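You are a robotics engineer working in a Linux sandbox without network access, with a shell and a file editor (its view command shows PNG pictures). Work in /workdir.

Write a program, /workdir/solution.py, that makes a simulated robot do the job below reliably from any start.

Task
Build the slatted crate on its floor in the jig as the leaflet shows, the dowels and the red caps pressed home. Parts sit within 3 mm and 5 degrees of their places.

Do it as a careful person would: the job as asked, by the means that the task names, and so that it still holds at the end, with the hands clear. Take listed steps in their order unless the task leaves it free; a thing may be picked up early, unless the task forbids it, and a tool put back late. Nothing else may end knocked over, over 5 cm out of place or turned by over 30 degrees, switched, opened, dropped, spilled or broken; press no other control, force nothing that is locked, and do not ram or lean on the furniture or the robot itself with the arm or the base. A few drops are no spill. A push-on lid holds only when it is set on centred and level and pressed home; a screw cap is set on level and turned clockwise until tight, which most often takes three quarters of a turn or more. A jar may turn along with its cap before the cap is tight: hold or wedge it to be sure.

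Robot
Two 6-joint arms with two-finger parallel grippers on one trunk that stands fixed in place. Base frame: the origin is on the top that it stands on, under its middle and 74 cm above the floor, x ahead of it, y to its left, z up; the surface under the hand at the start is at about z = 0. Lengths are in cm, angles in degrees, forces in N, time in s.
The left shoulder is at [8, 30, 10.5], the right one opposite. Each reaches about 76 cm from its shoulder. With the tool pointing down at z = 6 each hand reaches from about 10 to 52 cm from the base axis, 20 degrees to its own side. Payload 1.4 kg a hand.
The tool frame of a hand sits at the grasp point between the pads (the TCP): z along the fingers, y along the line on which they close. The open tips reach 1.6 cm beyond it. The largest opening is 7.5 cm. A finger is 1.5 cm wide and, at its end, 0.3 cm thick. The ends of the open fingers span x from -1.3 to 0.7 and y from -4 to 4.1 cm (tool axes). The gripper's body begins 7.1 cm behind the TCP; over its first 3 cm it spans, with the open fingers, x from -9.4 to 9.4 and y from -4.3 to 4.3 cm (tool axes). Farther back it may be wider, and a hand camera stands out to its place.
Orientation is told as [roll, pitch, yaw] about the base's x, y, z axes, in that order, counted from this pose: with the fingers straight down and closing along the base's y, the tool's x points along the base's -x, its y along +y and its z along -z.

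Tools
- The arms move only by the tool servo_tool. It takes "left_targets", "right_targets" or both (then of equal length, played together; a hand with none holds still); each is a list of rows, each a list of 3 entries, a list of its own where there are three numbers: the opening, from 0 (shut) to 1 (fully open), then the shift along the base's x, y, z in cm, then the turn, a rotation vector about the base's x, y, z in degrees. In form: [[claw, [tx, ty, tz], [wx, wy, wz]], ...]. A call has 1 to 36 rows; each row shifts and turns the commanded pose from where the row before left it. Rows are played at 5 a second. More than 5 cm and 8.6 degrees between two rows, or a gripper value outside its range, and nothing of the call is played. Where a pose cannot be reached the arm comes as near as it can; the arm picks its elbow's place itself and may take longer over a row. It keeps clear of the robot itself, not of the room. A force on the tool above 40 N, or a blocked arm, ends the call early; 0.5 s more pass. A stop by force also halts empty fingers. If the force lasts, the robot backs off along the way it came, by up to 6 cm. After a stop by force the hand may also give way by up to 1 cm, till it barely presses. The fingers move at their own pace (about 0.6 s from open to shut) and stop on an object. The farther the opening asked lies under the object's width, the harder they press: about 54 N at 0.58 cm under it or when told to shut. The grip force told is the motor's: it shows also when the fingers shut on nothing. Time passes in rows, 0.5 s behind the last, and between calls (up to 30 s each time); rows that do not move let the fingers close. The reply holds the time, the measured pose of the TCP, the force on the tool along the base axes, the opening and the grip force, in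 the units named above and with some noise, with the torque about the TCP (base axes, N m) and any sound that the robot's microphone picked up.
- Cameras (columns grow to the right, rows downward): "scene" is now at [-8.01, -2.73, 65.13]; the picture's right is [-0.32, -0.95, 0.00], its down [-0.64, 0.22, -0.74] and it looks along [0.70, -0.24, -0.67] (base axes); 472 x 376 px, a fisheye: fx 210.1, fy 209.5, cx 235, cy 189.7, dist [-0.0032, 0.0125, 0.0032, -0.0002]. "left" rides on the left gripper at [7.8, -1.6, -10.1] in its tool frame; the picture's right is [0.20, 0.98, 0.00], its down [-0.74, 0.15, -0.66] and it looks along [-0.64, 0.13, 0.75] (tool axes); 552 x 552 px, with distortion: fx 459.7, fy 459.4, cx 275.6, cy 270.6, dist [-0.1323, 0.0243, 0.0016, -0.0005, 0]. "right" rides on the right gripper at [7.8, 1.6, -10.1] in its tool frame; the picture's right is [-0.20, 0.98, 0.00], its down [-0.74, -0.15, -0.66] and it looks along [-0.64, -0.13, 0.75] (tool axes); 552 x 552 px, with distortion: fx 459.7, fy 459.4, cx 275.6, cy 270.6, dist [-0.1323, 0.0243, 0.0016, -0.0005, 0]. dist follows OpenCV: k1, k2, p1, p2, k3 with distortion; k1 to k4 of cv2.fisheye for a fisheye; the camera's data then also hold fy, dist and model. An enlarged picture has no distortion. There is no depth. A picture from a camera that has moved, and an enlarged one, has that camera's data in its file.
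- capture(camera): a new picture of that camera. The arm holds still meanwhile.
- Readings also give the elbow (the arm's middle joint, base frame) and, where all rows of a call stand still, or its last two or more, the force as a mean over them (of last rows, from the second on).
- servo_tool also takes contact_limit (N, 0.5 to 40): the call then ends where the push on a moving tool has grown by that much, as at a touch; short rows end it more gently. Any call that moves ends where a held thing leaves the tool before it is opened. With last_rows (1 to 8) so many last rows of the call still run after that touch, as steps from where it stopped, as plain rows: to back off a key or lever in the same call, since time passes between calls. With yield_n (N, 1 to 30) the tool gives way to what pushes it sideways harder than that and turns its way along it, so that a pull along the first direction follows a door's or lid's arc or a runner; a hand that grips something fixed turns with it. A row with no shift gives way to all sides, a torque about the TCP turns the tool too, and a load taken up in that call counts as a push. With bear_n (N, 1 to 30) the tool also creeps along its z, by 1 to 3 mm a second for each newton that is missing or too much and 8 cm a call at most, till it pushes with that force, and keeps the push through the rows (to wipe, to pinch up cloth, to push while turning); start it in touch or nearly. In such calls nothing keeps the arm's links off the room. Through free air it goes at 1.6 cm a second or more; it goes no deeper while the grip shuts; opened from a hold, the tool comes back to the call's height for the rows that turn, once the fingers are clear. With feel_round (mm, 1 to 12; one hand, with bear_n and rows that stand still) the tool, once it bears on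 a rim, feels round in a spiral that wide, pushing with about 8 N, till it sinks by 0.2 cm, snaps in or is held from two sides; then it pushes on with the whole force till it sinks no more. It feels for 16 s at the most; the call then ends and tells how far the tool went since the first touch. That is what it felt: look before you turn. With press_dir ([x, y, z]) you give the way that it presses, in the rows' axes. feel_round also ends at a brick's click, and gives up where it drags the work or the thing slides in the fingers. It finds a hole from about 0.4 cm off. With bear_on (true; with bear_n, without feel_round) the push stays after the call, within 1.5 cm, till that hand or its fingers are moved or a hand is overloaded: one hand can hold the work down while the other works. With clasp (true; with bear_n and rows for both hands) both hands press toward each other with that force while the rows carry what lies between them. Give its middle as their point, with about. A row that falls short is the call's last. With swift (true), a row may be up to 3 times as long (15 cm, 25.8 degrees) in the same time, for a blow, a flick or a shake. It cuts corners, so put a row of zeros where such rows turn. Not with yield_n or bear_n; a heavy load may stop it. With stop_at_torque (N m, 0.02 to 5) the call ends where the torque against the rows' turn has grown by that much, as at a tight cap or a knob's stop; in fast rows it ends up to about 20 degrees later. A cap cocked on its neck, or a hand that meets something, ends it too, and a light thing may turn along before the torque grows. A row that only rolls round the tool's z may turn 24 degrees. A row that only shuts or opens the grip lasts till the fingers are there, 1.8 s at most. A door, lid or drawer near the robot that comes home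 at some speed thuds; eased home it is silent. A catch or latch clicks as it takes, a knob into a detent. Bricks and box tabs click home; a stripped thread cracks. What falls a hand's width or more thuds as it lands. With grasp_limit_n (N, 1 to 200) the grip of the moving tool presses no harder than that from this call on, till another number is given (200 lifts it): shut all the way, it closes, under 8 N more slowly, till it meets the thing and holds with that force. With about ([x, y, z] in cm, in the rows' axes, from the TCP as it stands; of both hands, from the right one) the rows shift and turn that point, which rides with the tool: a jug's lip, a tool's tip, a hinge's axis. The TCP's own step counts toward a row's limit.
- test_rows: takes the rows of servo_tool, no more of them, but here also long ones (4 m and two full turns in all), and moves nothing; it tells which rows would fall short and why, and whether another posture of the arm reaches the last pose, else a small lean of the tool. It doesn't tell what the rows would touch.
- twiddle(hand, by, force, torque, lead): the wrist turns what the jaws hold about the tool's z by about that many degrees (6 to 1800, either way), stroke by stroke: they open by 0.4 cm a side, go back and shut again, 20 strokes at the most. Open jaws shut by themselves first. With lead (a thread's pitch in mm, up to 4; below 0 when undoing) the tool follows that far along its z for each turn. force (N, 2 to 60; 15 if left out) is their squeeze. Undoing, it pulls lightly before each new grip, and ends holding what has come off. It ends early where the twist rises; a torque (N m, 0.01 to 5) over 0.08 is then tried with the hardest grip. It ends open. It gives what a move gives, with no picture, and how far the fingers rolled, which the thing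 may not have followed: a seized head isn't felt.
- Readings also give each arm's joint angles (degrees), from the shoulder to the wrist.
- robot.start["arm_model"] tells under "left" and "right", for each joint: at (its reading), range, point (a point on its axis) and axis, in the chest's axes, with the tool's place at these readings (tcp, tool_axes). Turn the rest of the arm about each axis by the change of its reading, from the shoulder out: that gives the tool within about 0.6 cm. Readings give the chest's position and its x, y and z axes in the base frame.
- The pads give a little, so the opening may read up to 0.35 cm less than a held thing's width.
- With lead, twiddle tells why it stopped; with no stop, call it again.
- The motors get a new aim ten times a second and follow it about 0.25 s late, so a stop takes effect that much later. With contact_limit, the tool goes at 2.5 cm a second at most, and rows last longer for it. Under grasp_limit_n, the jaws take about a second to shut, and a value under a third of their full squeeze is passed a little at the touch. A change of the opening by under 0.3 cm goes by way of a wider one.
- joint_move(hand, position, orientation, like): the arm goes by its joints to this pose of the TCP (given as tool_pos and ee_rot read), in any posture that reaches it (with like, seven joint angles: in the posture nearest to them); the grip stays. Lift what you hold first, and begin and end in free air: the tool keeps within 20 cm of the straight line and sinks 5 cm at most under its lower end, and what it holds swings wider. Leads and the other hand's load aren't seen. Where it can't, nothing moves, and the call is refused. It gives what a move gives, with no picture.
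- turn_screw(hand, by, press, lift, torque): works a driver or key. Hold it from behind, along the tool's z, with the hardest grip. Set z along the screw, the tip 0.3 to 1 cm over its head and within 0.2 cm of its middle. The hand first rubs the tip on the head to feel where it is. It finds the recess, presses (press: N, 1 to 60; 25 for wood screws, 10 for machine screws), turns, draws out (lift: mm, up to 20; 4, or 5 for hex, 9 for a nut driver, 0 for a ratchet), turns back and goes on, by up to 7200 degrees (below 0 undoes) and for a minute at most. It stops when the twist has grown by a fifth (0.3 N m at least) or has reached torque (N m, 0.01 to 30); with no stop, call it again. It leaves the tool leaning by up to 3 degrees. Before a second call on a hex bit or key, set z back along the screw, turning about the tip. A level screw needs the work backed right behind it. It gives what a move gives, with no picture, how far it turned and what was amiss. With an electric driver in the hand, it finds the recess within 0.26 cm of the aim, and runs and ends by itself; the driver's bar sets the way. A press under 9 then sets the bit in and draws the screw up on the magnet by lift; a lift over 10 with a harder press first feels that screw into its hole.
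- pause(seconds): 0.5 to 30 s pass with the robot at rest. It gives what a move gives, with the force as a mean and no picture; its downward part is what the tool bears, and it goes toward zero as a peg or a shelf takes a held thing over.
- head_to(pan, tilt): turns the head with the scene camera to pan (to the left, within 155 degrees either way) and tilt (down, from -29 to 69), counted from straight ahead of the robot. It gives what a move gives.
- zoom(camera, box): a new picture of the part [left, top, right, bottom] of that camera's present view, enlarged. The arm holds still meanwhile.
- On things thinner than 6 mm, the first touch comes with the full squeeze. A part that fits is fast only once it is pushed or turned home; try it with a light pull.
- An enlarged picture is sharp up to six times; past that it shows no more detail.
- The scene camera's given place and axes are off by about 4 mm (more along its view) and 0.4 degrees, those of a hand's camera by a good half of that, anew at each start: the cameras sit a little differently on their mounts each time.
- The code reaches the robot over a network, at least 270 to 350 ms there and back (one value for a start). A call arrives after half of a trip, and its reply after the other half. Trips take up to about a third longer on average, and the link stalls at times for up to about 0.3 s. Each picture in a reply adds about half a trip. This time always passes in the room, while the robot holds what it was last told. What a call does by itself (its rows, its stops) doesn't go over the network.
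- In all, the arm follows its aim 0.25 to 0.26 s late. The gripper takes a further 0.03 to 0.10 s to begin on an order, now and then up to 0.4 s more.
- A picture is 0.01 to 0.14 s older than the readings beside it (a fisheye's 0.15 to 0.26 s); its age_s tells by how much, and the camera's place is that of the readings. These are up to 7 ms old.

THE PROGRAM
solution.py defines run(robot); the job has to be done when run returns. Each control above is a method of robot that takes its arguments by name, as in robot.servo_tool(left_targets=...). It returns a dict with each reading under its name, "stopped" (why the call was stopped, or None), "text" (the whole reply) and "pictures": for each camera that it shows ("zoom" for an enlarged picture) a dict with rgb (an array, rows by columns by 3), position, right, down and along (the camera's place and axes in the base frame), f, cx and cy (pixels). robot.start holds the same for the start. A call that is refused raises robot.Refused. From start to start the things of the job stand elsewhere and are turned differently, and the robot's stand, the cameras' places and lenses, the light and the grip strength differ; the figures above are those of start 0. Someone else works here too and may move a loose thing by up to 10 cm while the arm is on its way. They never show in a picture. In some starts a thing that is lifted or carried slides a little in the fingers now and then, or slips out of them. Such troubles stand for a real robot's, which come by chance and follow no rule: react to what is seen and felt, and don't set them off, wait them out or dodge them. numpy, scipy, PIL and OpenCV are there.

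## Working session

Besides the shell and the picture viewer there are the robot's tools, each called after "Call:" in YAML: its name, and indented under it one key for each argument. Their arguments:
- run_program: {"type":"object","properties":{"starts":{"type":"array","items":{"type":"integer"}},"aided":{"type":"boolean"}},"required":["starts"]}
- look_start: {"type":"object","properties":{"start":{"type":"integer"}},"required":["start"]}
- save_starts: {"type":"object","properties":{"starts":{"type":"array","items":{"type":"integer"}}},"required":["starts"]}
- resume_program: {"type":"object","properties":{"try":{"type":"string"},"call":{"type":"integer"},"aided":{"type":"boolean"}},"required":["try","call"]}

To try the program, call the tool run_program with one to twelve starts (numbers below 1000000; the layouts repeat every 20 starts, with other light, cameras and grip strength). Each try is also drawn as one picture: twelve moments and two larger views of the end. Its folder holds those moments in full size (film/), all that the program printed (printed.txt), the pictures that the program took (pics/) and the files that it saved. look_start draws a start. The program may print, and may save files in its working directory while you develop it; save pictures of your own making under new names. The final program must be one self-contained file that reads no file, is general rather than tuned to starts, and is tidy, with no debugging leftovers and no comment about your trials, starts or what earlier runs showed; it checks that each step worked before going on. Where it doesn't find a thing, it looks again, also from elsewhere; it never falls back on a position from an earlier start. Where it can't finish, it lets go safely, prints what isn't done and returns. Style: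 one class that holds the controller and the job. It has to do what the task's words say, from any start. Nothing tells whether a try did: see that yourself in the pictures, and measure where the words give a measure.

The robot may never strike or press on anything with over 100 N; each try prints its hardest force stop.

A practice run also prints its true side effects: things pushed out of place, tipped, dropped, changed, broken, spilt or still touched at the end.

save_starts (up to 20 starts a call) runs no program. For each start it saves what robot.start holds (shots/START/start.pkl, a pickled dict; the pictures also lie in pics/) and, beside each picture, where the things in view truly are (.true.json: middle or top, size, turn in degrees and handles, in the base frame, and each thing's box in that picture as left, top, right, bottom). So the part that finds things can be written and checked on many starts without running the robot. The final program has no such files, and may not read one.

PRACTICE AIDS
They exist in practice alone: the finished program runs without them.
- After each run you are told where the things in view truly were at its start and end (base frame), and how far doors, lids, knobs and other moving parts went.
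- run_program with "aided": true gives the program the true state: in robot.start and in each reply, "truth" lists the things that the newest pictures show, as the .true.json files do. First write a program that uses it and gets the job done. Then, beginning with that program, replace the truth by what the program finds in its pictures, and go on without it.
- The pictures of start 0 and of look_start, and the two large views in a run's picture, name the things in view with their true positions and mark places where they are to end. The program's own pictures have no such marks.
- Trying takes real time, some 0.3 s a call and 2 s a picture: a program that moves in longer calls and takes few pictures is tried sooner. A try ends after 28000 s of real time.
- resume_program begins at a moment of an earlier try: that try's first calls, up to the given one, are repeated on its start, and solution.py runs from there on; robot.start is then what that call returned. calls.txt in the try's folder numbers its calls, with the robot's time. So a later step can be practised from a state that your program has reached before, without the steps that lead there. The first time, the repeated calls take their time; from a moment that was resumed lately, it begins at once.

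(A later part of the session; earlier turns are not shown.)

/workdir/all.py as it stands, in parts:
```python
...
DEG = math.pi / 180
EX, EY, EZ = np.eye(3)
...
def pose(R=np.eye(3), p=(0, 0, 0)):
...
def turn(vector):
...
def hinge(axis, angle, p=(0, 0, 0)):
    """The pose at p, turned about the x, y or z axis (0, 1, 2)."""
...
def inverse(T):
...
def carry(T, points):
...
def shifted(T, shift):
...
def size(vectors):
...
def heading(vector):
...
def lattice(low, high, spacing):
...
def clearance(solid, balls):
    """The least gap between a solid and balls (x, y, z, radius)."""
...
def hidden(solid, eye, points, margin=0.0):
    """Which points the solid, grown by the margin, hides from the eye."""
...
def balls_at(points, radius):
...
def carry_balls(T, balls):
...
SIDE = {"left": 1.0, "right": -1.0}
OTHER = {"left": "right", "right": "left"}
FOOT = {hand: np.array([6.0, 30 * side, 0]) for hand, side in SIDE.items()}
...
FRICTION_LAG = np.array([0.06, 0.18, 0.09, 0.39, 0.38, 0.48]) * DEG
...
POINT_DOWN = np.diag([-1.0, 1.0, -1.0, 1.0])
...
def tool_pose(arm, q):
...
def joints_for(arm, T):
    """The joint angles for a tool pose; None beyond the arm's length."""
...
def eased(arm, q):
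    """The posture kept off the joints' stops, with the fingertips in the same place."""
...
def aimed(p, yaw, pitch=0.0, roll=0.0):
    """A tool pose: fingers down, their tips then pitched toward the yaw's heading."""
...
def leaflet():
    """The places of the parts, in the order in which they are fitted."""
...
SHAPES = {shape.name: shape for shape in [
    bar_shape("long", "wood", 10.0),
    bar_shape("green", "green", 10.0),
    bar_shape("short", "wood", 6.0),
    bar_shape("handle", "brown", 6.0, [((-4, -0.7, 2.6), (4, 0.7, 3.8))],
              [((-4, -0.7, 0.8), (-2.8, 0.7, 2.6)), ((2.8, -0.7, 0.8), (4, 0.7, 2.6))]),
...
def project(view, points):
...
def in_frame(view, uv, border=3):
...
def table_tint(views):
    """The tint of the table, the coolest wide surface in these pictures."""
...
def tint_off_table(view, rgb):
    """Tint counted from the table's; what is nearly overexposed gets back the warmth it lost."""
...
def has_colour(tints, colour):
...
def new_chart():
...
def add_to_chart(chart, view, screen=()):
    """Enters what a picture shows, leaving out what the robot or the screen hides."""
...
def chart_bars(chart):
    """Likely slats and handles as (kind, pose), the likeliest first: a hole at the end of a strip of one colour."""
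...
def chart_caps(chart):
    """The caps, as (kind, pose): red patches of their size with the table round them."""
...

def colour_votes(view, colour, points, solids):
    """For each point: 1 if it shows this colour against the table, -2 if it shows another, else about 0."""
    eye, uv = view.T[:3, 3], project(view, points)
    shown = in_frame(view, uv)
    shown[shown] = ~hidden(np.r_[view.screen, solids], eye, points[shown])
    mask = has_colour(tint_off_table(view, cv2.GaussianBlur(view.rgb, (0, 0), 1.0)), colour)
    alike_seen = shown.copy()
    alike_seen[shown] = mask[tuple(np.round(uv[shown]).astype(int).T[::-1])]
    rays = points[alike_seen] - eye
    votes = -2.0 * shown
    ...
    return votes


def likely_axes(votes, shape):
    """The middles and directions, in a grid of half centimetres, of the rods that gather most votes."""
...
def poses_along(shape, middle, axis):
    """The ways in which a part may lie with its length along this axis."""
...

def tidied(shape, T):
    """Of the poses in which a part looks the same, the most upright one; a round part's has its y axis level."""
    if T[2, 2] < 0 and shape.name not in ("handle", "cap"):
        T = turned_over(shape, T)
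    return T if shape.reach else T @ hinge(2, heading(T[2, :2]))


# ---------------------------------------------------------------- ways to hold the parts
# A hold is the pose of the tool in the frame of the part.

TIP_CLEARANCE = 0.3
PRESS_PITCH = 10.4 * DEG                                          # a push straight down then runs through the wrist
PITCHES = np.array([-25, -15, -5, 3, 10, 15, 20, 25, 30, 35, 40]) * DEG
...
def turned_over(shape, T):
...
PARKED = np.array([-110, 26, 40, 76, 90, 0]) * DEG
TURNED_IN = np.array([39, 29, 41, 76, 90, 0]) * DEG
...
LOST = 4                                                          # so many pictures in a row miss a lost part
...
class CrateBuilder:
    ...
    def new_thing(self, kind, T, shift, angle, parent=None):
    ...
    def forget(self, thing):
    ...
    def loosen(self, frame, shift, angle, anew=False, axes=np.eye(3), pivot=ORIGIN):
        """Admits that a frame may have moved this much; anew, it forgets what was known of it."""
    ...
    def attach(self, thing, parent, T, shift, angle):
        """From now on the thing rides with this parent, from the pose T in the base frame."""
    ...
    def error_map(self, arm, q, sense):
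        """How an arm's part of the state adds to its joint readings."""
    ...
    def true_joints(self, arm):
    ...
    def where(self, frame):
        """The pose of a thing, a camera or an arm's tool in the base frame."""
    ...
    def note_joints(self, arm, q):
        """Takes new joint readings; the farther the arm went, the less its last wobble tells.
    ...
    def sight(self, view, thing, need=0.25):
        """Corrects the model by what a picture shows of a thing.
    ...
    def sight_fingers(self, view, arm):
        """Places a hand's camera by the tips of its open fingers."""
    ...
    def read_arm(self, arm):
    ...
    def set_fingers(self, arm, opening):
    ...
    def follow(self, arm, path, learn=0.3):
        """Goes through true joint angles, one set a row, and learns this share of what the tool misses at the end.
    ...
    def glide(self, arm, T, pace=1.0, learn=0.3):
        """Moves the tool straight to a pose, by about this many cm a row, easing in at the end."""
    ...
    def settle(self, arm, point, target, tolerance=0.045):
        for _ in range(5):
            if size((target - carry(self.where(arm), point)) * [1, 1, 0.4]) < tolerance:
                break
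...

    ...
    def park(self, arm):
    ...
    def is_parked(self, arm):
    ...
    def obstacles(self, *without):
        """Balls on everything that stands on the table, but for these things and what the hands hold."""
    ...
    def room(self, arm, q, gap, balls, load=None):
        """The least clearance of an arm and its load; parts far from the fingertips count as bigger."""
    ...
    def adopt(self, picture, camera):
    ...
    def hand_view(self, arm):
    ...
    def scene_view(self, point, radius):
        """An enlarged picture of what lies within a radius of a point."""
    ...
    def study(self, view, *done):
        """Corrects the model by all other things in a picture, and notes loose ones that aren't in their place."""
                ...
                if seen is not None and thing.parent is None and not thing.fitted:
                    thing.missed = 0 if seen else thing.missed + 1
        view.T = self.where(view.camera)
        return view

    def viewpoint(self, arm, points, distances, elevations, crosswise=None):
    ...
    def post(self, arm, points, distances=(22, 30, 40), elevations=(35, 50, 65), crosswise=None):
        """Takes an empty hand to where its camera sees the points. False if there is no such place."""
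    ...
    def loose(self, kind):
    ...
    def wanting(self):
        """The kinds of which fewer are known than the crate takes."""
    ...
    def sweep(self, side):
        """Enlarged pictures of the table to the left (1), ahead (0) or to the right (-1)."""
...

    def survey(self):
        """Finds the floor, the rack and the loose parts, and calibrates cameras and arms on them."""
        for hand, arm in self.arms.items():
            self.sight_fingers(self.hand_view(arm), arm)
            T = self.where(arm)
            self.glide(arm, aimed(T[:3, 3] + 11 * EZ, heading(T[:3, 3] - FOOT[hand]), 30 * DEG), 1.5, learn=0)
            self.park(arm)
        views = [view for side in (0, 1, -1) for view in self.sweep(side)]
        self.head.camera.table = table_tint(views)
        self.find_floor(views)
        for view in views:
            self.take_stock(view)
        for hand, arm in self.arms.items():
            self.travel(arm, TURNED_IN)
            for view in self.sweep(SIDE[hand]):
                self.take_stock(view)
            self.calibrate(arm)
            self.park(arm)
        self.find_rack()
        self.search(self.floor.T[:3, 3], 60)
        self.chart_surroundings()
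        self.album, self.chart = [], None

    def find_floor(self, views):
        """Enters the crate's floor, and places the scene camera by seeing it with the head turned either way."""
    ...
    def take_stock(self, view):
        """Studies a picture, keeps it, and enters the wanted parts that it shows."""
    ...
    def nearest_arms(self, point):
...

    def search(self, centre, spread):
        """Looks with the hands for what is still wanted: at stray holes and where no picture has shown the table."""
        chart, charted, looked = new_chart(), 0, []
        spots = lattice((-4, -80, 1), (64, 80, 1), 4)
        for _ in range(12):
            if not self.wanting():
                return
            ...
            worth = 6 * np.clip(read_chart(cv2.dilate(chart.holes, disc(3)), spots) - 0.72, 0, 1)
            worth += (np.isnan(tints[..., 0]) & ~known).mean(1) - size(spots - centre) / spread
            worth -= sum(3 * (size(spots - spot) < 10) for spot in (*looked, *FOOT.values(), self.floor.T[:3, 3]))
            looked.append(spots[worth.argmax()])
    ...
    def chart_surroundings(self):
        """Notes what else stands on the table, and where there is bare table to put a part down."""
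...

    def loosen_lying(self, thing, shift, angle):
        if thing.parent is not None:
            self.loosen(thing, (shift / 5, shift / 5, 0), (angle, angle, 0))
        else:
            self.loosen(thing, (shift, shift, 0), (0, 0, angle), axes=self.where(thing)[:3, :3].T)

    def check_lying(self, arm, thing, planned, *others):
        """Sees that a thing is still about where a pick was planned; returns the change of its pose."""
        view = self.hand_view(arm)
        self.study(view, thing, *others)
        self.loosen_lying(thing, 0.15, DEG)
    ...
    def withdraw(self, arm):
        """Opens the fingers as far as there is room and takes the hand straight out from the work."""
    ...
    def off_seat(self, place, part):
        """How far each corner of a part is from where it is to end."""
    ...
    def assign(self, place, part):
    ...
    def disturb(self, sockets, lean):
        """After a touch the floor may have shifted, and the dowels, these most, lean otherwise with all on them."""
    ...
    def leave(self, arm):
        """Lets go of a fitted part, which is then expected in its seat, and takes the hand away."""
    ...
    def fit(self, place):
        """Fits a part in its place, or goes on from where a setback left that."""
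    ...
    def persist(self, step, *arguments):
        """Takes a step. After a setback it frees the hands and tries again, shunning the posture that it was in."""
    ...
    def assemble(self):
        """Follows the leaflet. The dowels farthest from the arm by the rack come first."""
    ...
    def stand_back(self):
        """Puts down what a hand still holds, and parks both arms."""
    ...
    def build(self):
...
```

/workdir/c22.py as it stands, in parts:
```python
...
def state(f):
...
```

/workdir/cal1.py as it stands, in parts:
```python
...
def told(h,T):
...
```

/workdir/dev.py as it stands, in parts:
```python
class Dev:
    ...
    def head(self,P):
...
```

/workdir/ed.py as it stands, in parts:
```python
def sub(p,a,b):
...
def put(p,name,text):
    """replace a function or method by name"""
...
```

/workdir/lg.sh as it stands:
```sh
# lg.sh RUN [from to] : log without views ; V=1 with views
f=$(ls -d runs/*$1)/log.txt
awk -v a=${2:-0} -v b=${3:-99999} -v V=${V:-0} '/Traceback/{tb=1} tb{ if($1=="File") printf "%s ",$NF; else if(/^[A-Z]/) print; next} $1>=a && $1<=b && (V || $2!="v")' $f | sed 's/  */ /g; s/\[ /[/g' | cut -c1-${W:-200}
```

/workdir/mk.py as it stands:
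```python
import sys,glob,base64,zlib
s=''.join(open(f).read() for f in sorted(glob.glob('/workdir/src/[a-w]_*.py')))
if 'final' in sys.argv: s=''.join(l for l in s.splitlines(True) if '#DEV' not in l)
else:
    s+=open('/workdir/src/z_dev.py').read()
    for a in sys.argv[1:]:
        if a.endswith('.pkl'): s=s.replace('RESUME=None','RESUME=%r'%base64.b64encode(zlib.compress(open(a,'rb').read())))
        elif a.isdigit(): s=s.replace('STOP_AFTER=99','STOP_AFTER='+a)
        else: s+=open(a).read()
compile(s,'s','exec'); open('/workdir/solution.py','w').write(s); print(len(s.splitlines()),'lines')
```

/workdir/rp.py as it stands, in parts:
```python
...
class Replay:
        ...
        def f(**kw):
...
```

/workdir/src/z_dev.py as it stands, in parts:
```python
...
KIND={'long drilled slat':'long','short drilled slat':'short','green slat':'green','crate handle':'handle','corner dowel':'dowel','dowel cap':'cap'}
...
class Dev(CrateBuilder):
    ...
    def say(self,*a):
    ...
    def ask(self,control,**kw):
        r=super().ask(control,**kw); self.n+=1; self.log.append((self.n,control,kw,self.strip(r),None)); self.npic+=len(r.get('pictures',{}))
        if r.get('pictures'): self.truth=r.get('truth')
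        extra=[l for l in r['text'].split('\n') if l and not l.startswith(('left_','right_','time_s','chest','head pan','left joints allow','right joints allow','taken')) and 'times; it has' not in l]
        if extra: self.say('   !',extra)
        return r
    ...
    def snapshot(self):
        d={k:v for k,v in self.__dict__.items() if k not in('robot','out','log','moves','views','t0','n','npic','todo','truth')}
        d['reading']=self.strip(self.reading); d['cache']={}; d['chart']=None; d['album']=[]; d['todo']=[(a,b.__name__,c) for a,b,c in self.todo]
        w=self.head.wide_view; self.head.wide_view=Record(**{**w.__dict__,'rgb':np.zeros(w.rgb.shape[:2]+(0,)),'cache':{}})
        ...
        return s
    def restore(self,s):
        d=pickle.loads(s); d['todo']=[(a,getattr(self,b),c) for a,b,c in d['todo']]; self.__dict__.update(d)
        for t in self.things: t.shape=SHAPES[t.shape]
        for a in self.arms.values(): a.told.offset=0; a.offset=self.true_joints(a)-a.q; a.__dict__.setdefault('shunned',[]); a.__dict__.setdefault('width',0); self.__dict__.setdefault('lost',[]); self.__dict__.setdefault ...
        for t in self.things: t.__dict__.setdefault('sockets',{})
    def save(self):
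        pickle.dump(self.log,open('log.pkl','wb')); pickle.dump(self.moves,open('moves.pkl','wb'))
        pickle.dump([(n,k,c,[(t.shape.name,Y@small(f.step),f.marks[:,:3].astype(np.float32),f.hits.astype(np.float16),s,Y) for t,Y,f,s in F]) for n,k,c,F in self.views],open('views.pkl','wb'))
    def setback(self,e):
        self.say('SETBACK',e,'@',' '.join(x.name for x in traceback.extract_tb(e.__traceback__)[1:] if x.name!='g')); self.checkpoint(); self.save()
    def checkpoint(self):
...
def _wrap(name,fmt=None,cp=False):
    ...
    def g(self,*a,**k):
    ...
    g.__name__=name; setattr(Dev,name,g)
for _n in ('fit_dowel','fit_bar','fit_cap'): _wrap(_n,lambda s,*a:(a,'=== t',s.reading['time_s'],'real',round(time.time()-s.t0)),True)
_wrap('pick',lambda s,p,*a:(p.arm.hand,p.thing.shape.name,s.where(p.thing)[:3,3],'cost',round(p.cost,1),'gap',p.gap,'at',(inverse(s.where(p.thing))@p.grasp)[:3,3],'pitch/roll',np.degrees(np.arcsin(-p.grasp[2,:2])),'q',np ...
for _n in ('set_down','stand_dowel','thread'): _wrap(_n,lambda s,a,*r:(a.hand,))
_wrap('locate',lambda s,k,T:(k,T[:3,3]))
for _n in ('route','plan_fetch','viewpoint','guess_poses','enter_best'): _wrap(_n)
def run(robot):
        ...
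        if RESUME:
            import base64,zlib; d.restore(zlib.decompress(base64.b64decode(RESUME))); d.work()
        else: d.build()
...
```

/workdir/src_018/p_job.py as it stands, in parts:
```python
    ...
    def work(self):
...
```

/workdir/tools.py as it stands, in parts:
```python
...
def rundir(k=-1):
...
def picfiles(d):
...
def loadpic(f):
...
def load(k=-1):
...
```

```bash
cd /workdir; cat > src/o_mend.py <<'E'
    # ------------------------------------------------------------ mending what went wrong

    def free_hands(self):
        """Takes both hands clear of the work. A part that is started in its place stays there; another stays held."""
        for arm in self.arms.values():
            thing = arm.load
            if thing and thing.fitted:
                self.leave(arm)
            elif thing and arm.gap < arm.width - 0.5:
                print(f"A {thing.shape.label} slipped from the {arm.hand} hand.")
                self.attach(thing, None, self.where(thing), 0, 0)
                arm.load, thing.missed, thing.sockets = None, LOST, {}
            elif thing:
                self.raise_load(arm)
                continue
            if arm.opening == 0:
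                self.set_fingers(arm, arm.gap + 1.0)
            if self.room(arm, self.true_joints(arm), arm.gap, self.obstacles()) < 0.9:
                self.withdraw(arm)

    def raise_load(self, arm):
        """Lifts the load straight up until it is clear of everything."""
        balls, path = self.obstacles(), [self.true_joints(arm)]
        while self.room(arm, path[-1], arm.gap, balls, arm.load) < 0.7 and len(path) < 20:
            q = joints_for(arm, shifted(self.where(arm), 0.4 * len(path) * EZ))
            if q is None:
                break
            path.append(eased(arm, q))
        self.follow(arm, path, learn=0)
        sockets, arm.load.sockets = arm.load.sockets, {}
        self.disturb(sockets.values(), 1.5 * DEG)

    def find_lost(self, place):
        """Looks once for each part that isn't where it was, and again for one that this place can't do without."""
        for thing in [thing for thing in self.things if thing.missed >= LOST]:
            self.lost.append(Record(kind=thing.shape.name, last=self.where(thing), searches=0))
            self.forget(thing)
            self.dowels = {socket: dowel for socket, dowel in self.dowels.items() if dowel is not thing}
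            if thing.fitted:
                thing.place.part = None
        for lost in self.lost:
            if not lost.searches or lost.kind == place.kind and not (place.part or self.loose(place.kind)):
                lost.searches += 1
                if self.locate(lost.kind, lost.last, 12 + 6 * min(lost.searches, 4)):
                    self.lost = [other for other in self.lost if other is not lost]
        for part in self.loose(place.kind):
            off = np.abs(self.off_seat(place, part)).max(0)
            if not (place.part or part.parent) and (off < (0.8, 0.8, place.mouth - place.level - 0.3)).all():
                self.attach(part, self.floor, self.where(part), 0.1, DEG)
                self.assign(place, part)

    def is_in_the_way(self, part):
        """Whether a loose part reaches over the crate's floor."""
        points = carry(inverse(self.floor.T) @ self.where(part), part.shape.balls[:, :3])
        return (np.abs(points[:, :2]) < (8.5, 12.5)).all(1).any()

    def locate(self, kind, last, spread):
        """Finds a part again near its last known pose, however it lies now, by pictures from several sides."""
        centre, clutter = last[:3, 3] * [1, 1, 0], self.clutter
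        covered = KDTree(np.r_[self.unsafe[:, :2], clutter[:, :2]])
        self.clutter = np.r_[clutter, balls_at(centre + lattice((-20, -20, 3), (20, 20, 3), 4), 2.8)]
        try:
            for arm in self.arms.values():
                self.park(arm)
            views = [self.study(self.scene_view(centre, spread + 8))]
            guesses = self.guess_poses(kind, centre, spread, views, covered)
            for attempt in range(6):
                aim = guesses[attempt // 2 % len(guesses)][0][:3, 3] if guesses and attempt % 3 != 1 else centre
                arms = [arm for arm in self.nearest_arms(aim) if not arm.load]
                arm = arms[attempt // 3 % len(arms)]
                self.park(self.arms[OTHER[arm.hand]])
                area = aim * [1, 1, 0] + lattice((-10, -10, 2), (10, 10, 2), 5)
                if self.post(arm, area, (26, 33, 42), (40, 55, 70), heading(aim - views[-1].T[:3, 3]) + attempt / 3):
                    views.append(self.study(self.hand_view(arm)))
                    guesses = self.guess_poses(kind, centre, spread, views, covered)
                    if self.enter_best(kind, sum(guesses, [last]), views):
                        return True
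            return False
        finally:
            self.clutter = clutter

    def guess_poses(self, kind, centre, spread, views, covered):
        """Sets of poses in which a part would explain holes, or patches of its colour, that nothing known explains."""
        shape, solids, chart = SHAPES[kind], self.solids(0.2), new_chart()
        for view in views:
            add_to_chart(chart, view, [solids])
        flat = [[T] for name, T in chart_bars(chart) + chart_caps(chart)
                if name == kind and size(T[:3, 3] - centre) < spread and covered.query(T[:2, 3])[0] > 0.7]
        low = centre + (-spread - 8, -spread - 8, 0.5)
        points = low + 0.5 * np.stack(np.mgrid[:4 * spread + 32, :4 * spread + 32, :28], -1)
        from_furniture = KDTree(self.furniture[:, :2]).query(points[:, :, 0, :2])[0][..., None]
        in_reach = points[..., 2] < np.maximum(4.2, 22 - 1.5 * from_furniture)
        votes = np.full(in_reach.shape, -2.0 * len(views))
        votes[in_reach] = sum(colour_votes(view, shape.colour, points[in_reach], solids, covered) for view in views)
        return flat[:2] + [poses_along(shape, low + 0.5 * middle, axis) for middle, axis in likely_axes(votes, shape)]

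    def enter_best(self, kind, guesses, views):
        """Enters a part at the guess whose outline fits best in the newest hand picture and the scene's."""
        shape, trials = SHAPES[kind], []
        for T in guesses:
            kept = self.state.copy(), self.covariance.copy(), [frame.T for frame in self.frames]
            thing = self.new_thing(kind, T, 0.4, (9 * DEG, 2.5 * DEG, 2.5 * DEG) if shape.reach else 4 * DEG)
            fits = [self.sight(view, thing, 0.4) for view in (views[-1], views[0])]
            if fits[0] and fits[1] is not False and (fits[1] or len(views) > 2):
                trials.append((sum((fit.hits - 0.45).sum() for fit in fits if fit), thing.T))
            self.forget(thing)
            self.state, self.covariance = kept[:2]
            for frame, before in zip(self.frames, kept[2]):
                frame.T = before
        for worth, T in sorted(trials, key=lambda trial: -trial[0]):
            balls = carry_balls(T, shape.balls)
            self.say("  located", kind, worth, T[:3, 3], T[:3, 0], T[:3, 2], clearance(self.solids(0.0), balls))  #DEV
            if worth > 3 and -1.05 < clearance(self.solids(0.0), balls) < 1.0:
                thing = self.new_thing(kind, tidied(shape, T), 0.15, DEG)
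                self.sight(views[-1], thing)
                self.sight(views[0], thing)
                return True
        return False

E
python - <<'E'
from ed import *
put('d_','colour_votes','''
def colour_votes(view, colour, points, solids, covered):
    """For each point: 1 if it shows this colour where bare table was, -2 if it shows another, else about 0."""
    eye, uv = view.T[:3, 3], project(view, points)
    shown = in_frame(view, uv)
    shown[shown] = ~hidden(np.r_[view.screen, solids], eye, points[shown])
    mask = has_colour(tint_off_table(view, cv2.GaussianBlur(view.rgb, (0, 0), 1.0)), colour)
    coloured = shown.copy()
    coloured[shown] = mask[tuple(np.round(uv[shown]).astype(int).T[::-1])]
    rays = points[coloured] - eye
    behind = eye - rays * eye[2] / np.minimum(rays[:, 2:], -1)
    bare = covered.query(behind[:, :2].clip((-4, -90), (66, 90)))[0] > 1.5
    votes = -2.0 * shown
    votes[coloured] = 0.15 + 0.85 * (bare & ~hidden(solids, eye, behind))
    return votes
''')
put('d_','tidied','''
def tidied(shape, T):
    """Of the poses in which a part looks the same, the most upright one; flat on the table if it is nearly so."""
    if T[2, 2] < 0 and shape.name not in ("handle", "cap"):
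        T = turned_over(shape, T)
    if not shape.reach:
        T = T @ hinge(2, heading(T[2, :2]))
    up = max((*T[:3, :3].T, *-T[:3, :3].T), key=lambda axis: axis[2])
    flat = pose(turn(np.cross(up, EZ)) @ T[:3, :3], T[:3, 3])
    flat = shifted(flat, -carry(flat, shape.hull)[:, 2].min() * EZ)
    return flat if np.abs(carry(flat - T, shape.hull)).max() < 0.35 else T
''')
put('m_','survey','''
    def survey(self):
        """Finds the floor, the rack and the loose parts, and calibrates cameras and arms on them."""
        for hand, arm in self.arms.items():
            self.sight_fingers(self.hand_view(arm), arm)
            T = self.where(arm)
            self.glide(arm, aimed(T[:3, 3] + 11 * EZ, heading(T[:3, 3] - FOOT[hand]), 30 * DEG), 1.5, learn=0)
            self.persist(self.park, arm)
        views = [view for side in (0, 1, -1) for view in self.sweep(side)]
        self.head.camera.table = table_tint(views)
        self.find_floor(views)
        for view in views:
            self.take_stock(view)
        for hand, arm in self.arms.items():
            self.persist(self.travel, arm, TURNED_IN)
            for view in self.sweep(SIDE[hand]):
                self.take_stock(view)
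            self.persist(self.calibrate, arm)
            self.persist(self.park, arm)
        self.persist(self.find_rack)
        self.persist(self.search, [])
        self.chart_surroundings()
        self.album, self.chart = [], None
''')
sub('m_','''    def search(self, centre, spread):
''','''    def search(self, looked):
''')
sub('m_','''        chart, charted, looked = new_chart(), 0, []
''','''        chart, charted, centre = new_chart(), 0, self.floor.T[:3, 3]
''')
sub('m_','''size(spots - centre) / spread''','''size(spots - centre) / 60''')
sub('m_','''(*looked, *FOOT.values(), self.floor.T[:3, 3]))''','''(*looked, *FOOT.values(), centre))''')
sub('m_','''        for _ in range(12):
            if not self.wanting():''','''        for _ in range(5):
            if not self.wanting():''')
# dev
sub('z_',"""'npic','todo','truth')}""","""'npic','truth')}""")
sub('z_',"""; d['todo']=[(a,b.__name__,c) for a,b,c in self.todo]""","")
put('z_','restore','''
    def restore(self,s):
        d=pickle.loads(s); self.__dict__.update(d)
        for t in self.things: t.shape=SHAPES[t.shape]
        if self.todo and isinstance(self.todo[0],tuple):
            for a in self.arms.values(): a.told.offset=0; a.offset=self.true_joints(a)-a.q; a.__dict__.setdefault('shunned',[]); a.__dict__.setdefault('width',0)
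            self.lost=[]; self.snapped=False; self.attempt=None; P=leaflet(); n=20-len(self.todo); self.todo=P[n:]
            for t in self.things: t.sockets={}; t.place=None
            for p in P[:n]: self.assign(p,min((t for t in self.things if t.shape.name==p.kind),key=lambda t:np.abs(self.off_seat(p,t)).max()))
''')
sub('z_',"""for _n in ('fit_dowel','fit_bar','fit_cap'): _wrap(_n,lambda s,*a:(a,'=== t',""","""for _n in ('fit','square_up'): _wrap(_n,lambda s,*a:([(p.kind,p.sockets,round(p.level,1)) for p in a],'=== t',""")
sub('z_',"""('set_down','stand_dowel','thread')""","""('set_down','insert')""")
sub('z_',"""lambda s,k,T:(k,T[:3,3])""","""lambda s,k,T,r:(k,T[:3,3])""")
sub('z_',"""d.work()""","""d.survey=lambda:None; d.build()""")
sub('z_',"""'npic','truth')}""","""'npic','truth','survey')}""")
sub('z_',"""        if r.get('pictures'): self.truth=r.get('truth')
""","""        if r.get('pictures'): self.truth=r.get('truth')
        if r.get('time_s',0)-self.log[0][3]['time_s']>TIME_CAP: raise KeyboardInterrupt
""")
sub('z_',"STOP_AFTER=99\n","STOP_AFTER=99\nTIME_CAP=3000\n_print=print\ndef print(*a,**k):\n    if not str(a[0]).startswith('Setback'): _print(*a,**k)\n")
E
cat > c44.py <<'E'
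from c22 import *
def at(d,run,n,L={}):
    if run not in L: r=rundir(run); L[run]=({e[0]:e for e in pickle.load(open(r+'/log.pkl','rb'))},{v[0]:v for v in pickle.load(open(r+'/views.pkl','rb'))},picfiles(r))
    log,V,fs=L[run]; d.n=n
    d.reading=next(log[m][3] for m in range(n,-1,-1) if 'left_tool_pos' in log[m][3])
    for a in d.arms.values(): d.read_arm(a)
    _,k,c,F=V[n]; d.truth=log[n][3].get('truth')
    return d.adopt(loadpic(fs[k]),d.head.camera if c=='scene' else d.arms[c].camera)
def loc(run,st,kind,ns):
    d=state(rundir(run)+f'/state{st}.pkl'); d.out=sys.stdout
    for a in d.arms.values():
        if a.load: d.attach(a.load,None,d.where(a.load),0,0); a.load.missed=LOST; a.load=None
    t=[t for t in d.things if t.missed>=LOST][0]; last=d.where(t); d.forget(t); centre=last[:3,3]*[1,1,0]; views=[]
    cov=KDTree(np.r_[d.unsafe[:,:2],d.clutter[:,:2]])
    for n in ns:
        views.append(CrateBuilder.study(d,at(d,run,n))); t0=time.time(); G=d.guess_poses(kind,centre,18,views,cov)
        d.say('guesses',[(g[0][:3,3],len(g)) for g in G],round(time.time()-t0,1))
        if len(views)>1 and d.enter_best(kind,sum(G,[last]),views): d.say('OK',d.things[-1].T[:3,3],d.things[-1].T[2,:3]*57,[x['centre'] for x in d.truth if KIND.get(x['name'])==kind],round(time.time()-t0,1)); break
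if __name__=='__main__':
    loc('018_start205',782,'long',[785,797,807]); loc('018_start218',492,'long',[498,501])
E
python mk.py; python c44.py; grep -h -c 'locate ' runs/018_*/log.txt | tr '\n' ' '; grep -H -E ' locate' runs/018_*/log.txt | grep -v start205 | cut -c14-150 | head -50
```

```text
2575 lines
785 guesses [(array([42.4, -0.6,  7.3]), 6), (array([48.2, -6.1,  0.5]), 6), (array([42.3, -2.3,  7.2]), 6)] 0.4
797 guesses [(array([42.2, -1.9,  7.1]), 6), (array([43.8, -4.1,  5.4]), 6), (array([48.1, -6. ,  0.6]), 6)] 0.6
797   located long 48.53182675717406 [47.7 -6.1  0.7] [-0. -1.  0.] [-0.  0.  1.] 0.5239767659836003
797 OK [47.7 -6.1  0.8] [ 0.2  0.4 57. ] [[41.2, -20.0, 3.6], [38.2, 15.6, 0.8], [47.7, -6.0, 0.8], [29.2, -20.0, 3.6]] 2.0
498 guesses [(array([47.1,  2.1,  7.2]), 6), (array([47.7,  2.4,  6.2]), 6), (array([47.7,  2.4,  6.2]), 6)] 0.5
501 guesses [(array([49.7,  3.8,  2.8]), 6), (array([43. ,  5.9,  7.2]), 6), (array([43.1,  5.8,  7.2]), 6)] 0.8
501   located long 60.39351534926713 [49.2  4.2  2.6] [-0.8  0.6  0.1] [ 0.1 -0.1  1. ] -0.8765432675503846
501 OK [49.2  4.2  2.6] [ 7.6  1.4 56.5] [[49.3, 4.1, 2.6], [40.9, 31.3, 0.8], [49.8, 30.0, 0.8], [32.4, 34.9, 0.8]] 2.3
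4 1 5 2 4 6 0 1 0 0 14 2 t201/log.txt:187 locate floor [35.2  9.9  2.8]
t201/log.txt:203 SETBACK a floor part can't be found again @ recover locate
t201/log.txt:204 locate floor [35.2  9.9  2.8]
t201/log.txt:217 SETBACK a floor part can't be found again @ recover locate
t201/log.txt:218 locate floor [35.2  9.9  2.8]
t201/log.txt:225   located floor 1.3318753895589923 [47.8 11.2 -0.2] [ 0.  1. -0.] [ 0.8 -0.   0.6] -4.482419521504443
t201/log.txt:232 SETBACK a floor part can't be found again @ recover locate
t201/log.txt:233 locate floor [35.2  9.9  2.8]
t201/log.txt:246 SETBACK a floor part can't be found again @ recover locate
t204/log.txt:1412 locate cap [35.8 44.7  4.9]
t204/log.txt:1419   located cap 17.109886428282763 [45.2 41.7  0.2] [ 1. -0.  0.] [-0.  0.  1.] 0.7536439758480751
t206/log.txt:82 locate dowel [ 23.9 -19.6   0.6]
t206/log.txt:87   located dowel 10.782833742470999 [ 23.8 -21.    1.8] [-1.   0.1  0. ] [ 0. -0.  1.] -1.4938923474489743
t206/log.txt:89   located dowel 18.334341607348563 [ 24.3 -21.1  12.6] [-0.2 -1.   0. ] [-0.  0. -1.] -1.6918464086397478
t206/log.txt:89   located dowel 14.685878574466061 [ 23.7 -20.9   0.1] [ 1.  -0.  -0.1] [ 0.1 -0.   1. ] -1.8585263448968234
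t206/log.txt:93   located dowel 22.088546093475713 [ 23.5 -20.9  12.7] [ 0.  1. -0.] [ 0. -0. -1.] -1.7533720190141153
t206/log.txt:93   located dowel 22.08717074118747 [ 23.9 -21.    0.3] [-0.1 -1.   0. ] [-0.  0.  1.] -1.7716618526495758
t206/log.txt:93   located dowel 21.082499368281255 [ 23.9 -21.    0.2] [ 1. -0.  0.] [-0.  0.  1.] -1.7951334770934366
t206/log.txt:95   located dowel 11.785935767896946 [ 23.6 -20.9   0.3] [ 1.  -0.  -0.1] [ 0.1 -0.   1. ] -1.8193271014615213
t206/log.txt:99   located dowel 27.20075854781579 [ 23.5 -20.9  13.4] [0.6 0.8 0. ] [ 0. -0. -1.] -1.7480576085396322
t206/log.txt:99   located dowel 25.737116086221697 [ 23.9 -21.    1. ] [ 1. -0.  0.] [-0.  0.  1.] -1.791210008050534
t206/log.txt:99   located dowel 2.506609659436104 [ 43.2 -22.4  10.8] [-0.3  0.1 -0.9] [-0.9  0.3  0.3] -0.9058528330422106
t206/log.txt:101   located dowel 8.51359727704086 [ 23.5 -20.9   0.1] [ 1.   0.  -0.1] [ 0.1 -0.   1. ] -1.8173605569622353
t206/log.txt:107   located dowel 8.067652251957409 [ 23.9 -19.9   1. ] [ 1. -0. -0.] [ 0. -0.  1.] -1.7072781473742324
t206/log.txt:107 SETBACK a dowel part can't be found again @ recover locate
t206/log.txt:107 locate dowel [ 23.9 -19.6   0.6]
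t206/log.txt:112   located dowel 26.881324596552425 [ 23.8 -21.    0.5] [ 1. -0. -0.] [0.  0.1 1. ] -1.8211535153818907
t206/log.txt:112   located dowel 8.67254343075773 [ 24.3 -19.5   0.6] [-0.3 -0.9 -0.1] [-0.  -0.1  1. ] -1.4252148785855852
t206/log.txt:114   located dowel 21.9190981193985 [ 23.7 -20.3  13.4] [-0.5 -0.9  0.1] [ 0.  -0.1 -1. ] -1.7681515373109526
t206/log.txt:114   located dowel 10.50589052577665 [ 34.2 -22.1   4.4] [ 0.1 -0.  -1. ] [-1.  -0.  -0.1] -0.4910775580400113
t208/log.txt:286 locate long [15.2 60.6  5.6]
t208/log.txt:290   located long 38.58418147990227 [15.  60.4  0.8] [0.7 0.7 0. ] [ 0. -0.  1.] 0.5272960825463967
t208/log.txt:301 locate long [15.  60.5  5.7]
t208/log.txt:305   located long 39.52559550300417 [14.8 60.4  0.8] [-0.7 -0.7  0. ] [ 0. -0.  1.] 0.5639589836636678
t208/log.txt:375 locate long [33.7 63.6  0.8]
t208/log.txt:381   located long 81.03010373923286 [35.8 69.4  0.8] [ 0.1 -1.  -0. ] [-0. -0.  1.] -0.56425109374306
t208/log.txt:464 locate long [39.4 61.5  0.8]
t208/log.txt:470   located long 60.738851236496004 [40.  61.6  0.8] [ 0. -1.  0.] [-0.  0.  1.] 0.6132839292518946
t209/log.txt:291 locate floor [35.4 29.9  2.8]
t209/log.txt:291 SETBACK no clear path for the left arm @ recover locate park travel
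t209/log.txt:292 locate floor [35.4 29.9  2.8]
t209/log.txt:292 SETBACK no clear path for the left arm @ recover locate park travel
t209/log.txt:293 locate floor [35.4 29.9  2.8]
t209/log.txt:293 SETBACK no clear path for the left arm @ recover locate park travel
t214/log.txt:468 locate long [33.3 52.2  0.8]
t214/log.txt:474   located long 72.45085404088297 [33.7 58.1  0.8] [-0.1  1.  -0. ] [-0.  0.  1.] 0.5697808589458806
t218/log.txt:495 locate long [46.2  8.9 18.4]
t218/log.txt:501   located long 60.54996147058375 [49.2  4.2  2.6] [ 0.8 -0.6 -0.1] [ 0.1 -0.1  1. ] -0.8839946090888635
t218/log.txt:613 locate long [49.2  4.2  2.6]
t218/log.txt:619   located long 36.21637401737671 [49.1  4.   2.6] [ 0.8 -0.6 -0.1] [ 0.1 -0.1  1. ] -1.3918081010048617
```

```bash
cd /workdir; python - <<'E'
from ed import *
sub('o_','''        return flat[:2] + [poses''','''        votes -= points[..., 2] / 30
        return flat[:2] + [poses''')
sub('o_','''            balls = carry_balls(T, shape.balls)
''','''            gap = clearance(self.solids(0.0), carry_balls(T, shape.balls))
''')
sub('o_','''clearance(self.solids(0.0), balls))  #DEV''','''gap)  #DEV''')
sub('o_','''if worth > 3 and -1.05 < clearance(self.solids(0.0), balls) < 1.0:''','''if worth > 3 and (-1.05 < gap < 1.0 or kind == "dowel" and gap < 0 and abs(T[2, 2]) > 0.99):''')
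E
for r in 204:1408:1420 208:284:306 208:372:382 208:462:470 214:466:474 218:606:620; do IFS=: read a b c <<<$r; echo $a $(ls runs/018_start$a | grep state | tr -dc '0-9\n' | awk -v b=$b -v c=$c '$1>=b&&$1<=c' | tr '\n' ' ') : $(V=1 sh lg.sh 018_start$a $b $c | awk '$2=="v"{print $3 $4}'); done; V=1 W=170 sh lg.sh 018_start218 600 613;  V=1 W=170 sh lg.sh 018_start208 452 464
```

```text
204 1409 1419 : 1415s 1417l 1419l
208 290 298 305 : 288s 290l 292l 303s 305l
208 372 381 : 379s 381l
208 470 : 464r 468s 470l
214 468 474 : 467l 472s 474l
218 : 606s 613r 617s 619l
600 v 600 r f0:64 h3:70 l5:76 g6:66 l7:81 l13:46 d16:56 d17:77 d18:71 d19:63 l20:31X65 | l13[-1,0,0] d16[-1,1,-1] d17[0,0,0] d18[0,1,-1] d19[-1,0,-1]
601 v 601 s f0:72 s2:84 h3:70 s4:76 g6:60 l13:70 d16:72 d18:56 d19:74 l20:34X57 | l13[-1,0,0] d16[-1,1,-1] d17[0,0,0] d18[0,0,-1] d19[-1,0,-1]
601 line_up [-0.2 0.5 0.6] [-0.4 -0.3 0.2]
603 feed [-0.1 0.1 -0.6] -3.3 [-8.1, 4.3, -4.3]
604 v 604 l l13:72 f0:66 s1:74 s2:77 h3:68 s4:82 s14:76 h15:60 d16:67 | l13[-1,0,-1] d16[-1,0,-1] d17[0,0,0] d18[0,0,-1] d19[-1,0,-1]
605 v 605 r f0:63 h3:72 l5:76 g6:65 l7:81 l13:51 d16:53 d17:76 d18:71 d19:57 l20:32X64 | l13[-1,0,-1] d16[-1,1,-1] d17[0,0,0] d18[0,1,-1] d19[-1,0,-1]
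606 v 606 s f0:74 s2:84 h3:65 s4:75 l13:70 d16:71 d18:59 d19:73 l20:32X52 | l13[-1,0,-1] d16[-1,1,-1] d17[0,0,0] d18[0,0,-1] d19[-1,0,-1]
606 entered 1.0 [0.6 -0.1 -11. ]
606 entered -1.0 [-0.1 0.3 -4.9]
613 v 613 r | d16[-1,1,-1] d17[0,0,0] d18[0,0,-1] d19[0,0,-1]
613 locate long [49.2 4.2 2.6]
452 v 452 l s4:67 g10:75 l11:12X56 l12:80 l19:76 | s4[1,-1,0] d15[1,0,-1] d16[1,-1,0] d17[0,-1,0] d18[0,0,-1]
453 v 453 r f0:69 s4:58 g9:74 g10:78 l11:17X42 l12:79 d15:78 d16:71 l19:77 l20:77 | s4[1,-1,0] d15[1,-1,-1] d16[1,-1,0] d17[0,-1,0] d18[0,-1,-1]
454 v 454 s f0:78 s4:55 d15:63 d16:70 d18:68 l19:75 l20:76 | s4[1,-1,0] d15[1,-1,-1] d16[1,-1,0] d17[0,-1,0] d18[0,0,-1]
454 line_up [-0.1 -0. -0.2] [-0.2 0.3 0. ]
455 feed [-0.1 -0.3 0.1] -2.8 [1.0, -0.8, 2.4]
456 v 456 l s4:64 g10:74 l11:14X54 l12:82 l19:77 | s4[1,-1,0] d15[1,-1,-1] d16[1,-1,0] d17[0,-1,0] d18[0,0,-1]
457 v 457 r f0:70 s4:55 g9:74 g10:79 l11:18X42 l12:79 d15:79 d16:72 l19:78 l20:77 | s4[1,-1,0] d15[1,-1,-1] d16[2,-1,0] d17[0,-1,0] d18[0,0,-1]
458 v 458 s f0:77 s4:52 d15:77 d16:64 d18:62 l19:75 l20:75 | s4[1,-1,0] d15[1,0,-1] d16[2,-1,0] d17[0,-1,0] d18[0,0,-1]
458 entered -1.0 [-0.7 -0.1 -15.2]
458 entered 1.0 [-0.1 -0. -4.2]
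464 v 464 r f0:69 s4:65 g9:75 g10:79 l11:15X21 l12:79 d15:76 d16:77 l20:76 | d15[1,0,-1] d16[1,-1,0] d17[0,-1,0] d18[0,0,-1]
464 locate long [39.4 61.5 0.8]
```

```bash
cd /workdir; python - <<'E'
from ed import *
sub('m_','''                    thing.missed = 0 if seen else thing.missed + 1
''','''                    thing.missed = 0 if seen else thing.missed + 1
                    if thing.missed == 2:
                        self.loosen_lying(thing, 0.4, 2 * DEG)
''')
put('n_','loosen_lying','''
    def loosen_lying(self, thing, shift, angle):
        """Admits that a thing may have leant over where it is stuck in, or slid on what it lies on."""
        R = self.where(thing)[:3, :3]
        propped = np.abs(R[2]).max() < math.cos(2 * DEG)
        if thing.parent is not None:
            self.loosen(thing, (shift / 5, shift / 5, 0), (angle, angle, 0))
        else:
            self.loosen(thing, shift * (EX + EY + propped * EZ), angle * (EZ + propped * (EX + EY)), axes=R.T)
''')
E
python - <<'E'
from c44 import *
loc('018_start205',782,'long',[785,797,807]); loc('018_start204',1409,'cap',[1415,1417,1419]); loc('018_start208',298,'long',[303,305]); loc('018_start208',372,'long',[379,381]); loc('018_start214',468,'long',[472,474])
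E
cat > dry.py <<'E'
# kinematic dry run of the planners from a saved state
from c22 import *
import traceback
FRICTION_LAG*=0
def rig(f,verbose=False,off4=None):
    d=state(f); d.out=sys.stdout if verbose else io.StringIO(); S=d.S=Record(t=0,calls=0,pics=0,ev=[]); d.reading=dict(d.reading)
    for a in d.arms.values():
        if off4 is not None: d.state[a.at.start+3]=off4*DEG
        a.q=PARKED-d.error_map(a,PARKED,a.sense)@d.state[a.at]; a.command=tool_pose(a.told,a.q); d.note_joints(a,a.q)
    def ask(control,**kw):
        if control=='test_rows': S.ev.append('?'); return {'text':''}
        r=d.reading; S.calls+=1; h=list(kw)[0][:-8]; a=d.arms[h]; rows=kw[h+'_targets']; S.t+=.2*len(rows)+.9
        assert max(size(np.array(x[1])) for x in rows)<5 and max(size(np.array(x[2])) for x in rows)<8.6,'row too long'
        r[h+'_tool_pos']=a.command[:3,3]; r[h+'_ee_rot']=Rotation.from_matrix((a.command@POINT_DOWN)[:3,:3]).as_euler('xyz',degrees=True)
        r[h+'_finger_gap']=a.opening or a.width-.1; r['stopped']=None; r['text']=''; r['time_s']=round(S.t); r[h+'_wrist_force']=[0,0,0]; return r
    def view(*a): S.pics+=1; S.t+=.6; return Record(n=0)
    pk=d.pick; br=d.bring; sd=d.set_down
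    def pick(p,*a,**k): S.ev.append(f' {p.arm.hand[0].upper()}{p.thing.shape.name[0]}{p.cost:.0f}'+(f'/{math.asin(-p.grasp[2,0])/DEG:.0f}' if not p.thing.shape.reach else '')+('*' if k else '')); return pk(p,*a,**k)
    def bring(arm,g,pts):
        br(arm,g,pts); w=d.arms[OTHER[arm.hand]]; S.ev.append('!' if d.is_parked(w) else '')
    def set_down(*a): S.ev.append('>'); return sd(*a)
    def press(arm): d.glide(arm,shifted(d.where(arm),-d.off_seat(arm.load.place,arm.load)[:,2].mean()*EZ)); d.snapped=True
    def is_home(p): return d.snapped or SHAPES[p.kind].reach
    d.ask=ask; d.hand_view=d.scene_view=view; d.study=lambda v,*a:v; d.sight=lambda *a:True; d.pick=pick; d.bring=bring; d.set_down=set_down; d.press=press; d.is_home=is_home
    d.persist=lambda s,*a:s(*a); d.n=0
    return d
def dry(f,verbose=False,off4=None):
    d=rig(f,verbose,off4); S=d.S; t=time.time()
    try: d.assemble(); d.stand_back(); msg='ok'
    except RuntimeError as e: msg='FAIL '+str(e)+' @'+' '.join(x.name for x in traceback.extract_tb(e.__traceback__)[2:] if x.name!='g')
    print(f[-9:-4],msg,'t',round(S.t),'calls',S.calls,'pics',S.pics,'cpu',round(time.time()-t),''.join(S.ev),flush=True); return d
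if __name__=='__main__':
    o=[float(a[2:]) for a in sys.argv if a.startswith('o=')]
    for k in sys.argv[1:]:
        if k.isdigit(): dry(f'v/st_{k}.pkl','-v' in sys.argv,*o)
E
cat > sdry.sh <<'E'
timeout 570 python dry.py $1 0 1 2 3 4 5 6 7 8 9 > o1.txt 2>&1 & timeout 570 python dry.py $1 10 11 12 13 14 15 16 17 18 19 > o2.txt 2>&1; wait; cat o1.txt o2.txt | grep -v '^    '
E
python dry.py 1
```

```text
785 guesses [(array([48.2, -6.1,  0.6]), 6), (array([41.9, -0.9,  7.5]), 6), (array([46. , -5.4,  3.2]), 6)] 0.4
797 guesses [(array([41.7, -1.7,  7.3]), 6), (array([48.2, -6. ,  0.6]), 6), (array([43.1, -2. ,  6. ]), 6)] 0.7
797   located long 48.73390764044272 [47.7 -6.1  0.7] [0. 1. 0.] [-0. -0.  1.] 0.46492046099343753
797 OK [47.7 -6.1  0.8] [-0.1 -0.4 57. ] [[41.2, -20.0, 3.6], [38.2, 15.6, 0.8], [47.7, -6.0, 0.8], [29.2, -20.0, 3.6]] 2.3
1415 guesses [] 0.3
1417 guesses [(array([44.8, 41.6,  0.4]), 10), (array([44.9, 41.8,  0.3]), 10), (array([45.5, 41.9, -0.4]), 10)] 0.5
1419 guesses [(array([45. , 41.7,  0. ]), 1), (array([45.1, 41.7,  0.3]), 10), (array([45.1, 41.7,  0.3]), 10), (array([45. , 41.7,  0.4]), 10)] 0.7
1419   located cap 17.098957780219585 [45.2 41.6  0.1] [ 1. -0. -0.] [ 0. -0.  1.] 0.6433703633587071
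1419 OK [45.2 41.6  0. ] [ 0.1  0.  57. ] [] 2.1
303 guesses [(array([15.3, 61.5,  1.2]), 6), (array([16.8, 60.2,  0.8]), 6), (array([16.5, 60.2,  0.8]), 6)] 0.3
305 guesses [(array([15.2, 60.9,  0.6]), 6), (array([15.4, 60.6,  0.8]), 6), (array([15.8, 60.2,  1.6]), 6)] 0.4
305   located long 40.24702997159877 [14.9 60.3  0.9] [-0.7 -0.7  0. ] [0. 0. 1.] 0.5507415000101963
305 OK [14.9 60.3  0.8] [ 0.4 -0.1 57. ] [[14.7, 60.3, 0.8], [39.2, 61.6, 0.8], [49.5, 60.2, 0.8], [33.5, 63.6, 0.8]] 1.8
379 guesses [(array([35.7, 69.3,  0.8]), 1), (array([35.6, 69.3,  0.8]), 1), (array([35.6, 69.6,  0.5]), 6), (array([34.9, 69.7,  1.6]), 6), (array([35.4, 69.5,  1. ]), 6)] 0.4
381 guesses [(array([35.6, 69.4,  0.8]), 1), (array([35.7, 69.3,  0.8]), 1), (array([35.8, 69.7,  0.6]), 6), (array([35.9, 69.5,  0.6]), 6), (array([35.7, 69.3,  0.7]), 6)] 0.4
381   located long 81.01024638390294 [35.8 69.4  0.8] [ 0.1 -1.  -0. ] [-0. -0.  1.] -0.5655579834462046
381 OK [35.8 69.4  0.8] [-0.   0.3 57. ] [[41.2, 30.1, 3.6], [39.6, 61.6, 0.8], [49.5, 60.2, 0.8], [35.6, 69.4, 0.8]] 1.9
472 guesses [(array([33.7, 58. ,  0.8]), 1), (array([33.5, 58. ,  0.8]), 1), (array([33.8, 58.3,  0.5]), 6), (array([33.6, 58.2,  0.9]), 6), (array([33.6, 58.2,  0.7]), 6)] 0.4
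474 guesses [(array([33.8, 58. ,  0.8]), 1), (array([33.6, 58.1,  0.8]), 1), (array([33.8, 58.1,  0.5]), 6), (array([33.8, 58.1,  0.5]), 6), (array([33.8, 58.2,  0.6]), 6)] 0.5
474   located long 72.43719034281685 [33.7 58.1  0.8] [-0.1  1.  -0. ] [-0.  0.  1.] 0.576125478741008
474 OK [33.7 58.1  0.8] [-0.1 -0.2 57. ] [[41.3, 20.1, 3.6], [39.6, 48.8, 0.8], [49.1, 55.5, 0.8], [33.6, 58.1, 0.8]] 2.1
/st_1 FAIL no clear path for the left arm @<lambda> fit regrip pick pick travel t 109 calls 28 pics 11 cpu 1 ? Ld3/53! Ld0/10*
```

```bash
cd /workdir; python dry.py 1 -v | cut -c1-200; python - <<'E'
from dry import *
d=dry('v/st_1.pkl'); a=d.arms['left']; q=d.true_joints(a); print(np.round(q/DEG),d.where(a)[:3,3],d.room(a,q,a.gap,d.obstacles()),a.gap,a.opening); print(d.floor.T[:3,3],[d.where(t)[:3,3] for t in d.things if t.shape.name=='dowel'])
g=d.attempt[1]; print(np.round(g/DEG))
E
```

```text
0 fit [('dowel', [0], -1.6)] === t 140.3 real 0
0 pick left dowel [ 23.8 -30.9   0.6] cost 2.8 gap 4.4 at [0.  0.  8.2] pitch/roll [53. -0.] q [73. 49. 57. 21. 88. -0.]
0 insert left
0   settled [-0.2 -0.5 -0.1]
0   line_up [-0.2 -0.5 -0.1] [-0.3  0.   0. ]
0   feed [ 0.6 -0.5  7.7] [0, 0, 0]
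0   feed [ 0.   0.4 -0.2] [0, 0, 0]
0   entered 0 [ 0.   0.4 -4.8]
0   upright [ 1.6 -0.3]
0 pick left dowel [41.3 20.1  1.4] cost 0.0 gap 4.4 at [-0.   0.   8.2] pitch/roll [10. -0.] q [15. 23. 84. 64. 90.  1.]
/st_1 FAIL no clear path for the left arm @<lambda> fit regrip pick pick travel t 109 calls 28 pics 11 cpu 1 ? Ld3/53! Ld0/10*
/st_1 FAIL no clear path for the left arm @<lambda> fit regrip pick pick travel t 109 calls 28 pics 11 cpu 1 ? Ld3/53! Ld0/10*
[  0.   7. 110.  41.  44. -56.] [41.38 20.24 10.55] 1.535349606395421 4.6 4.6
[35.31 10.11  2.79] [array([41.29, 20.12,  1.41]), array([ 28.81, -30.89,   0.6 ]), array([ 33.81, -30.89,   0.6 ]), array([ 38.81, -30.89,   0.6 ])]
[15. 23. 84. 64. 90.  1.]
```

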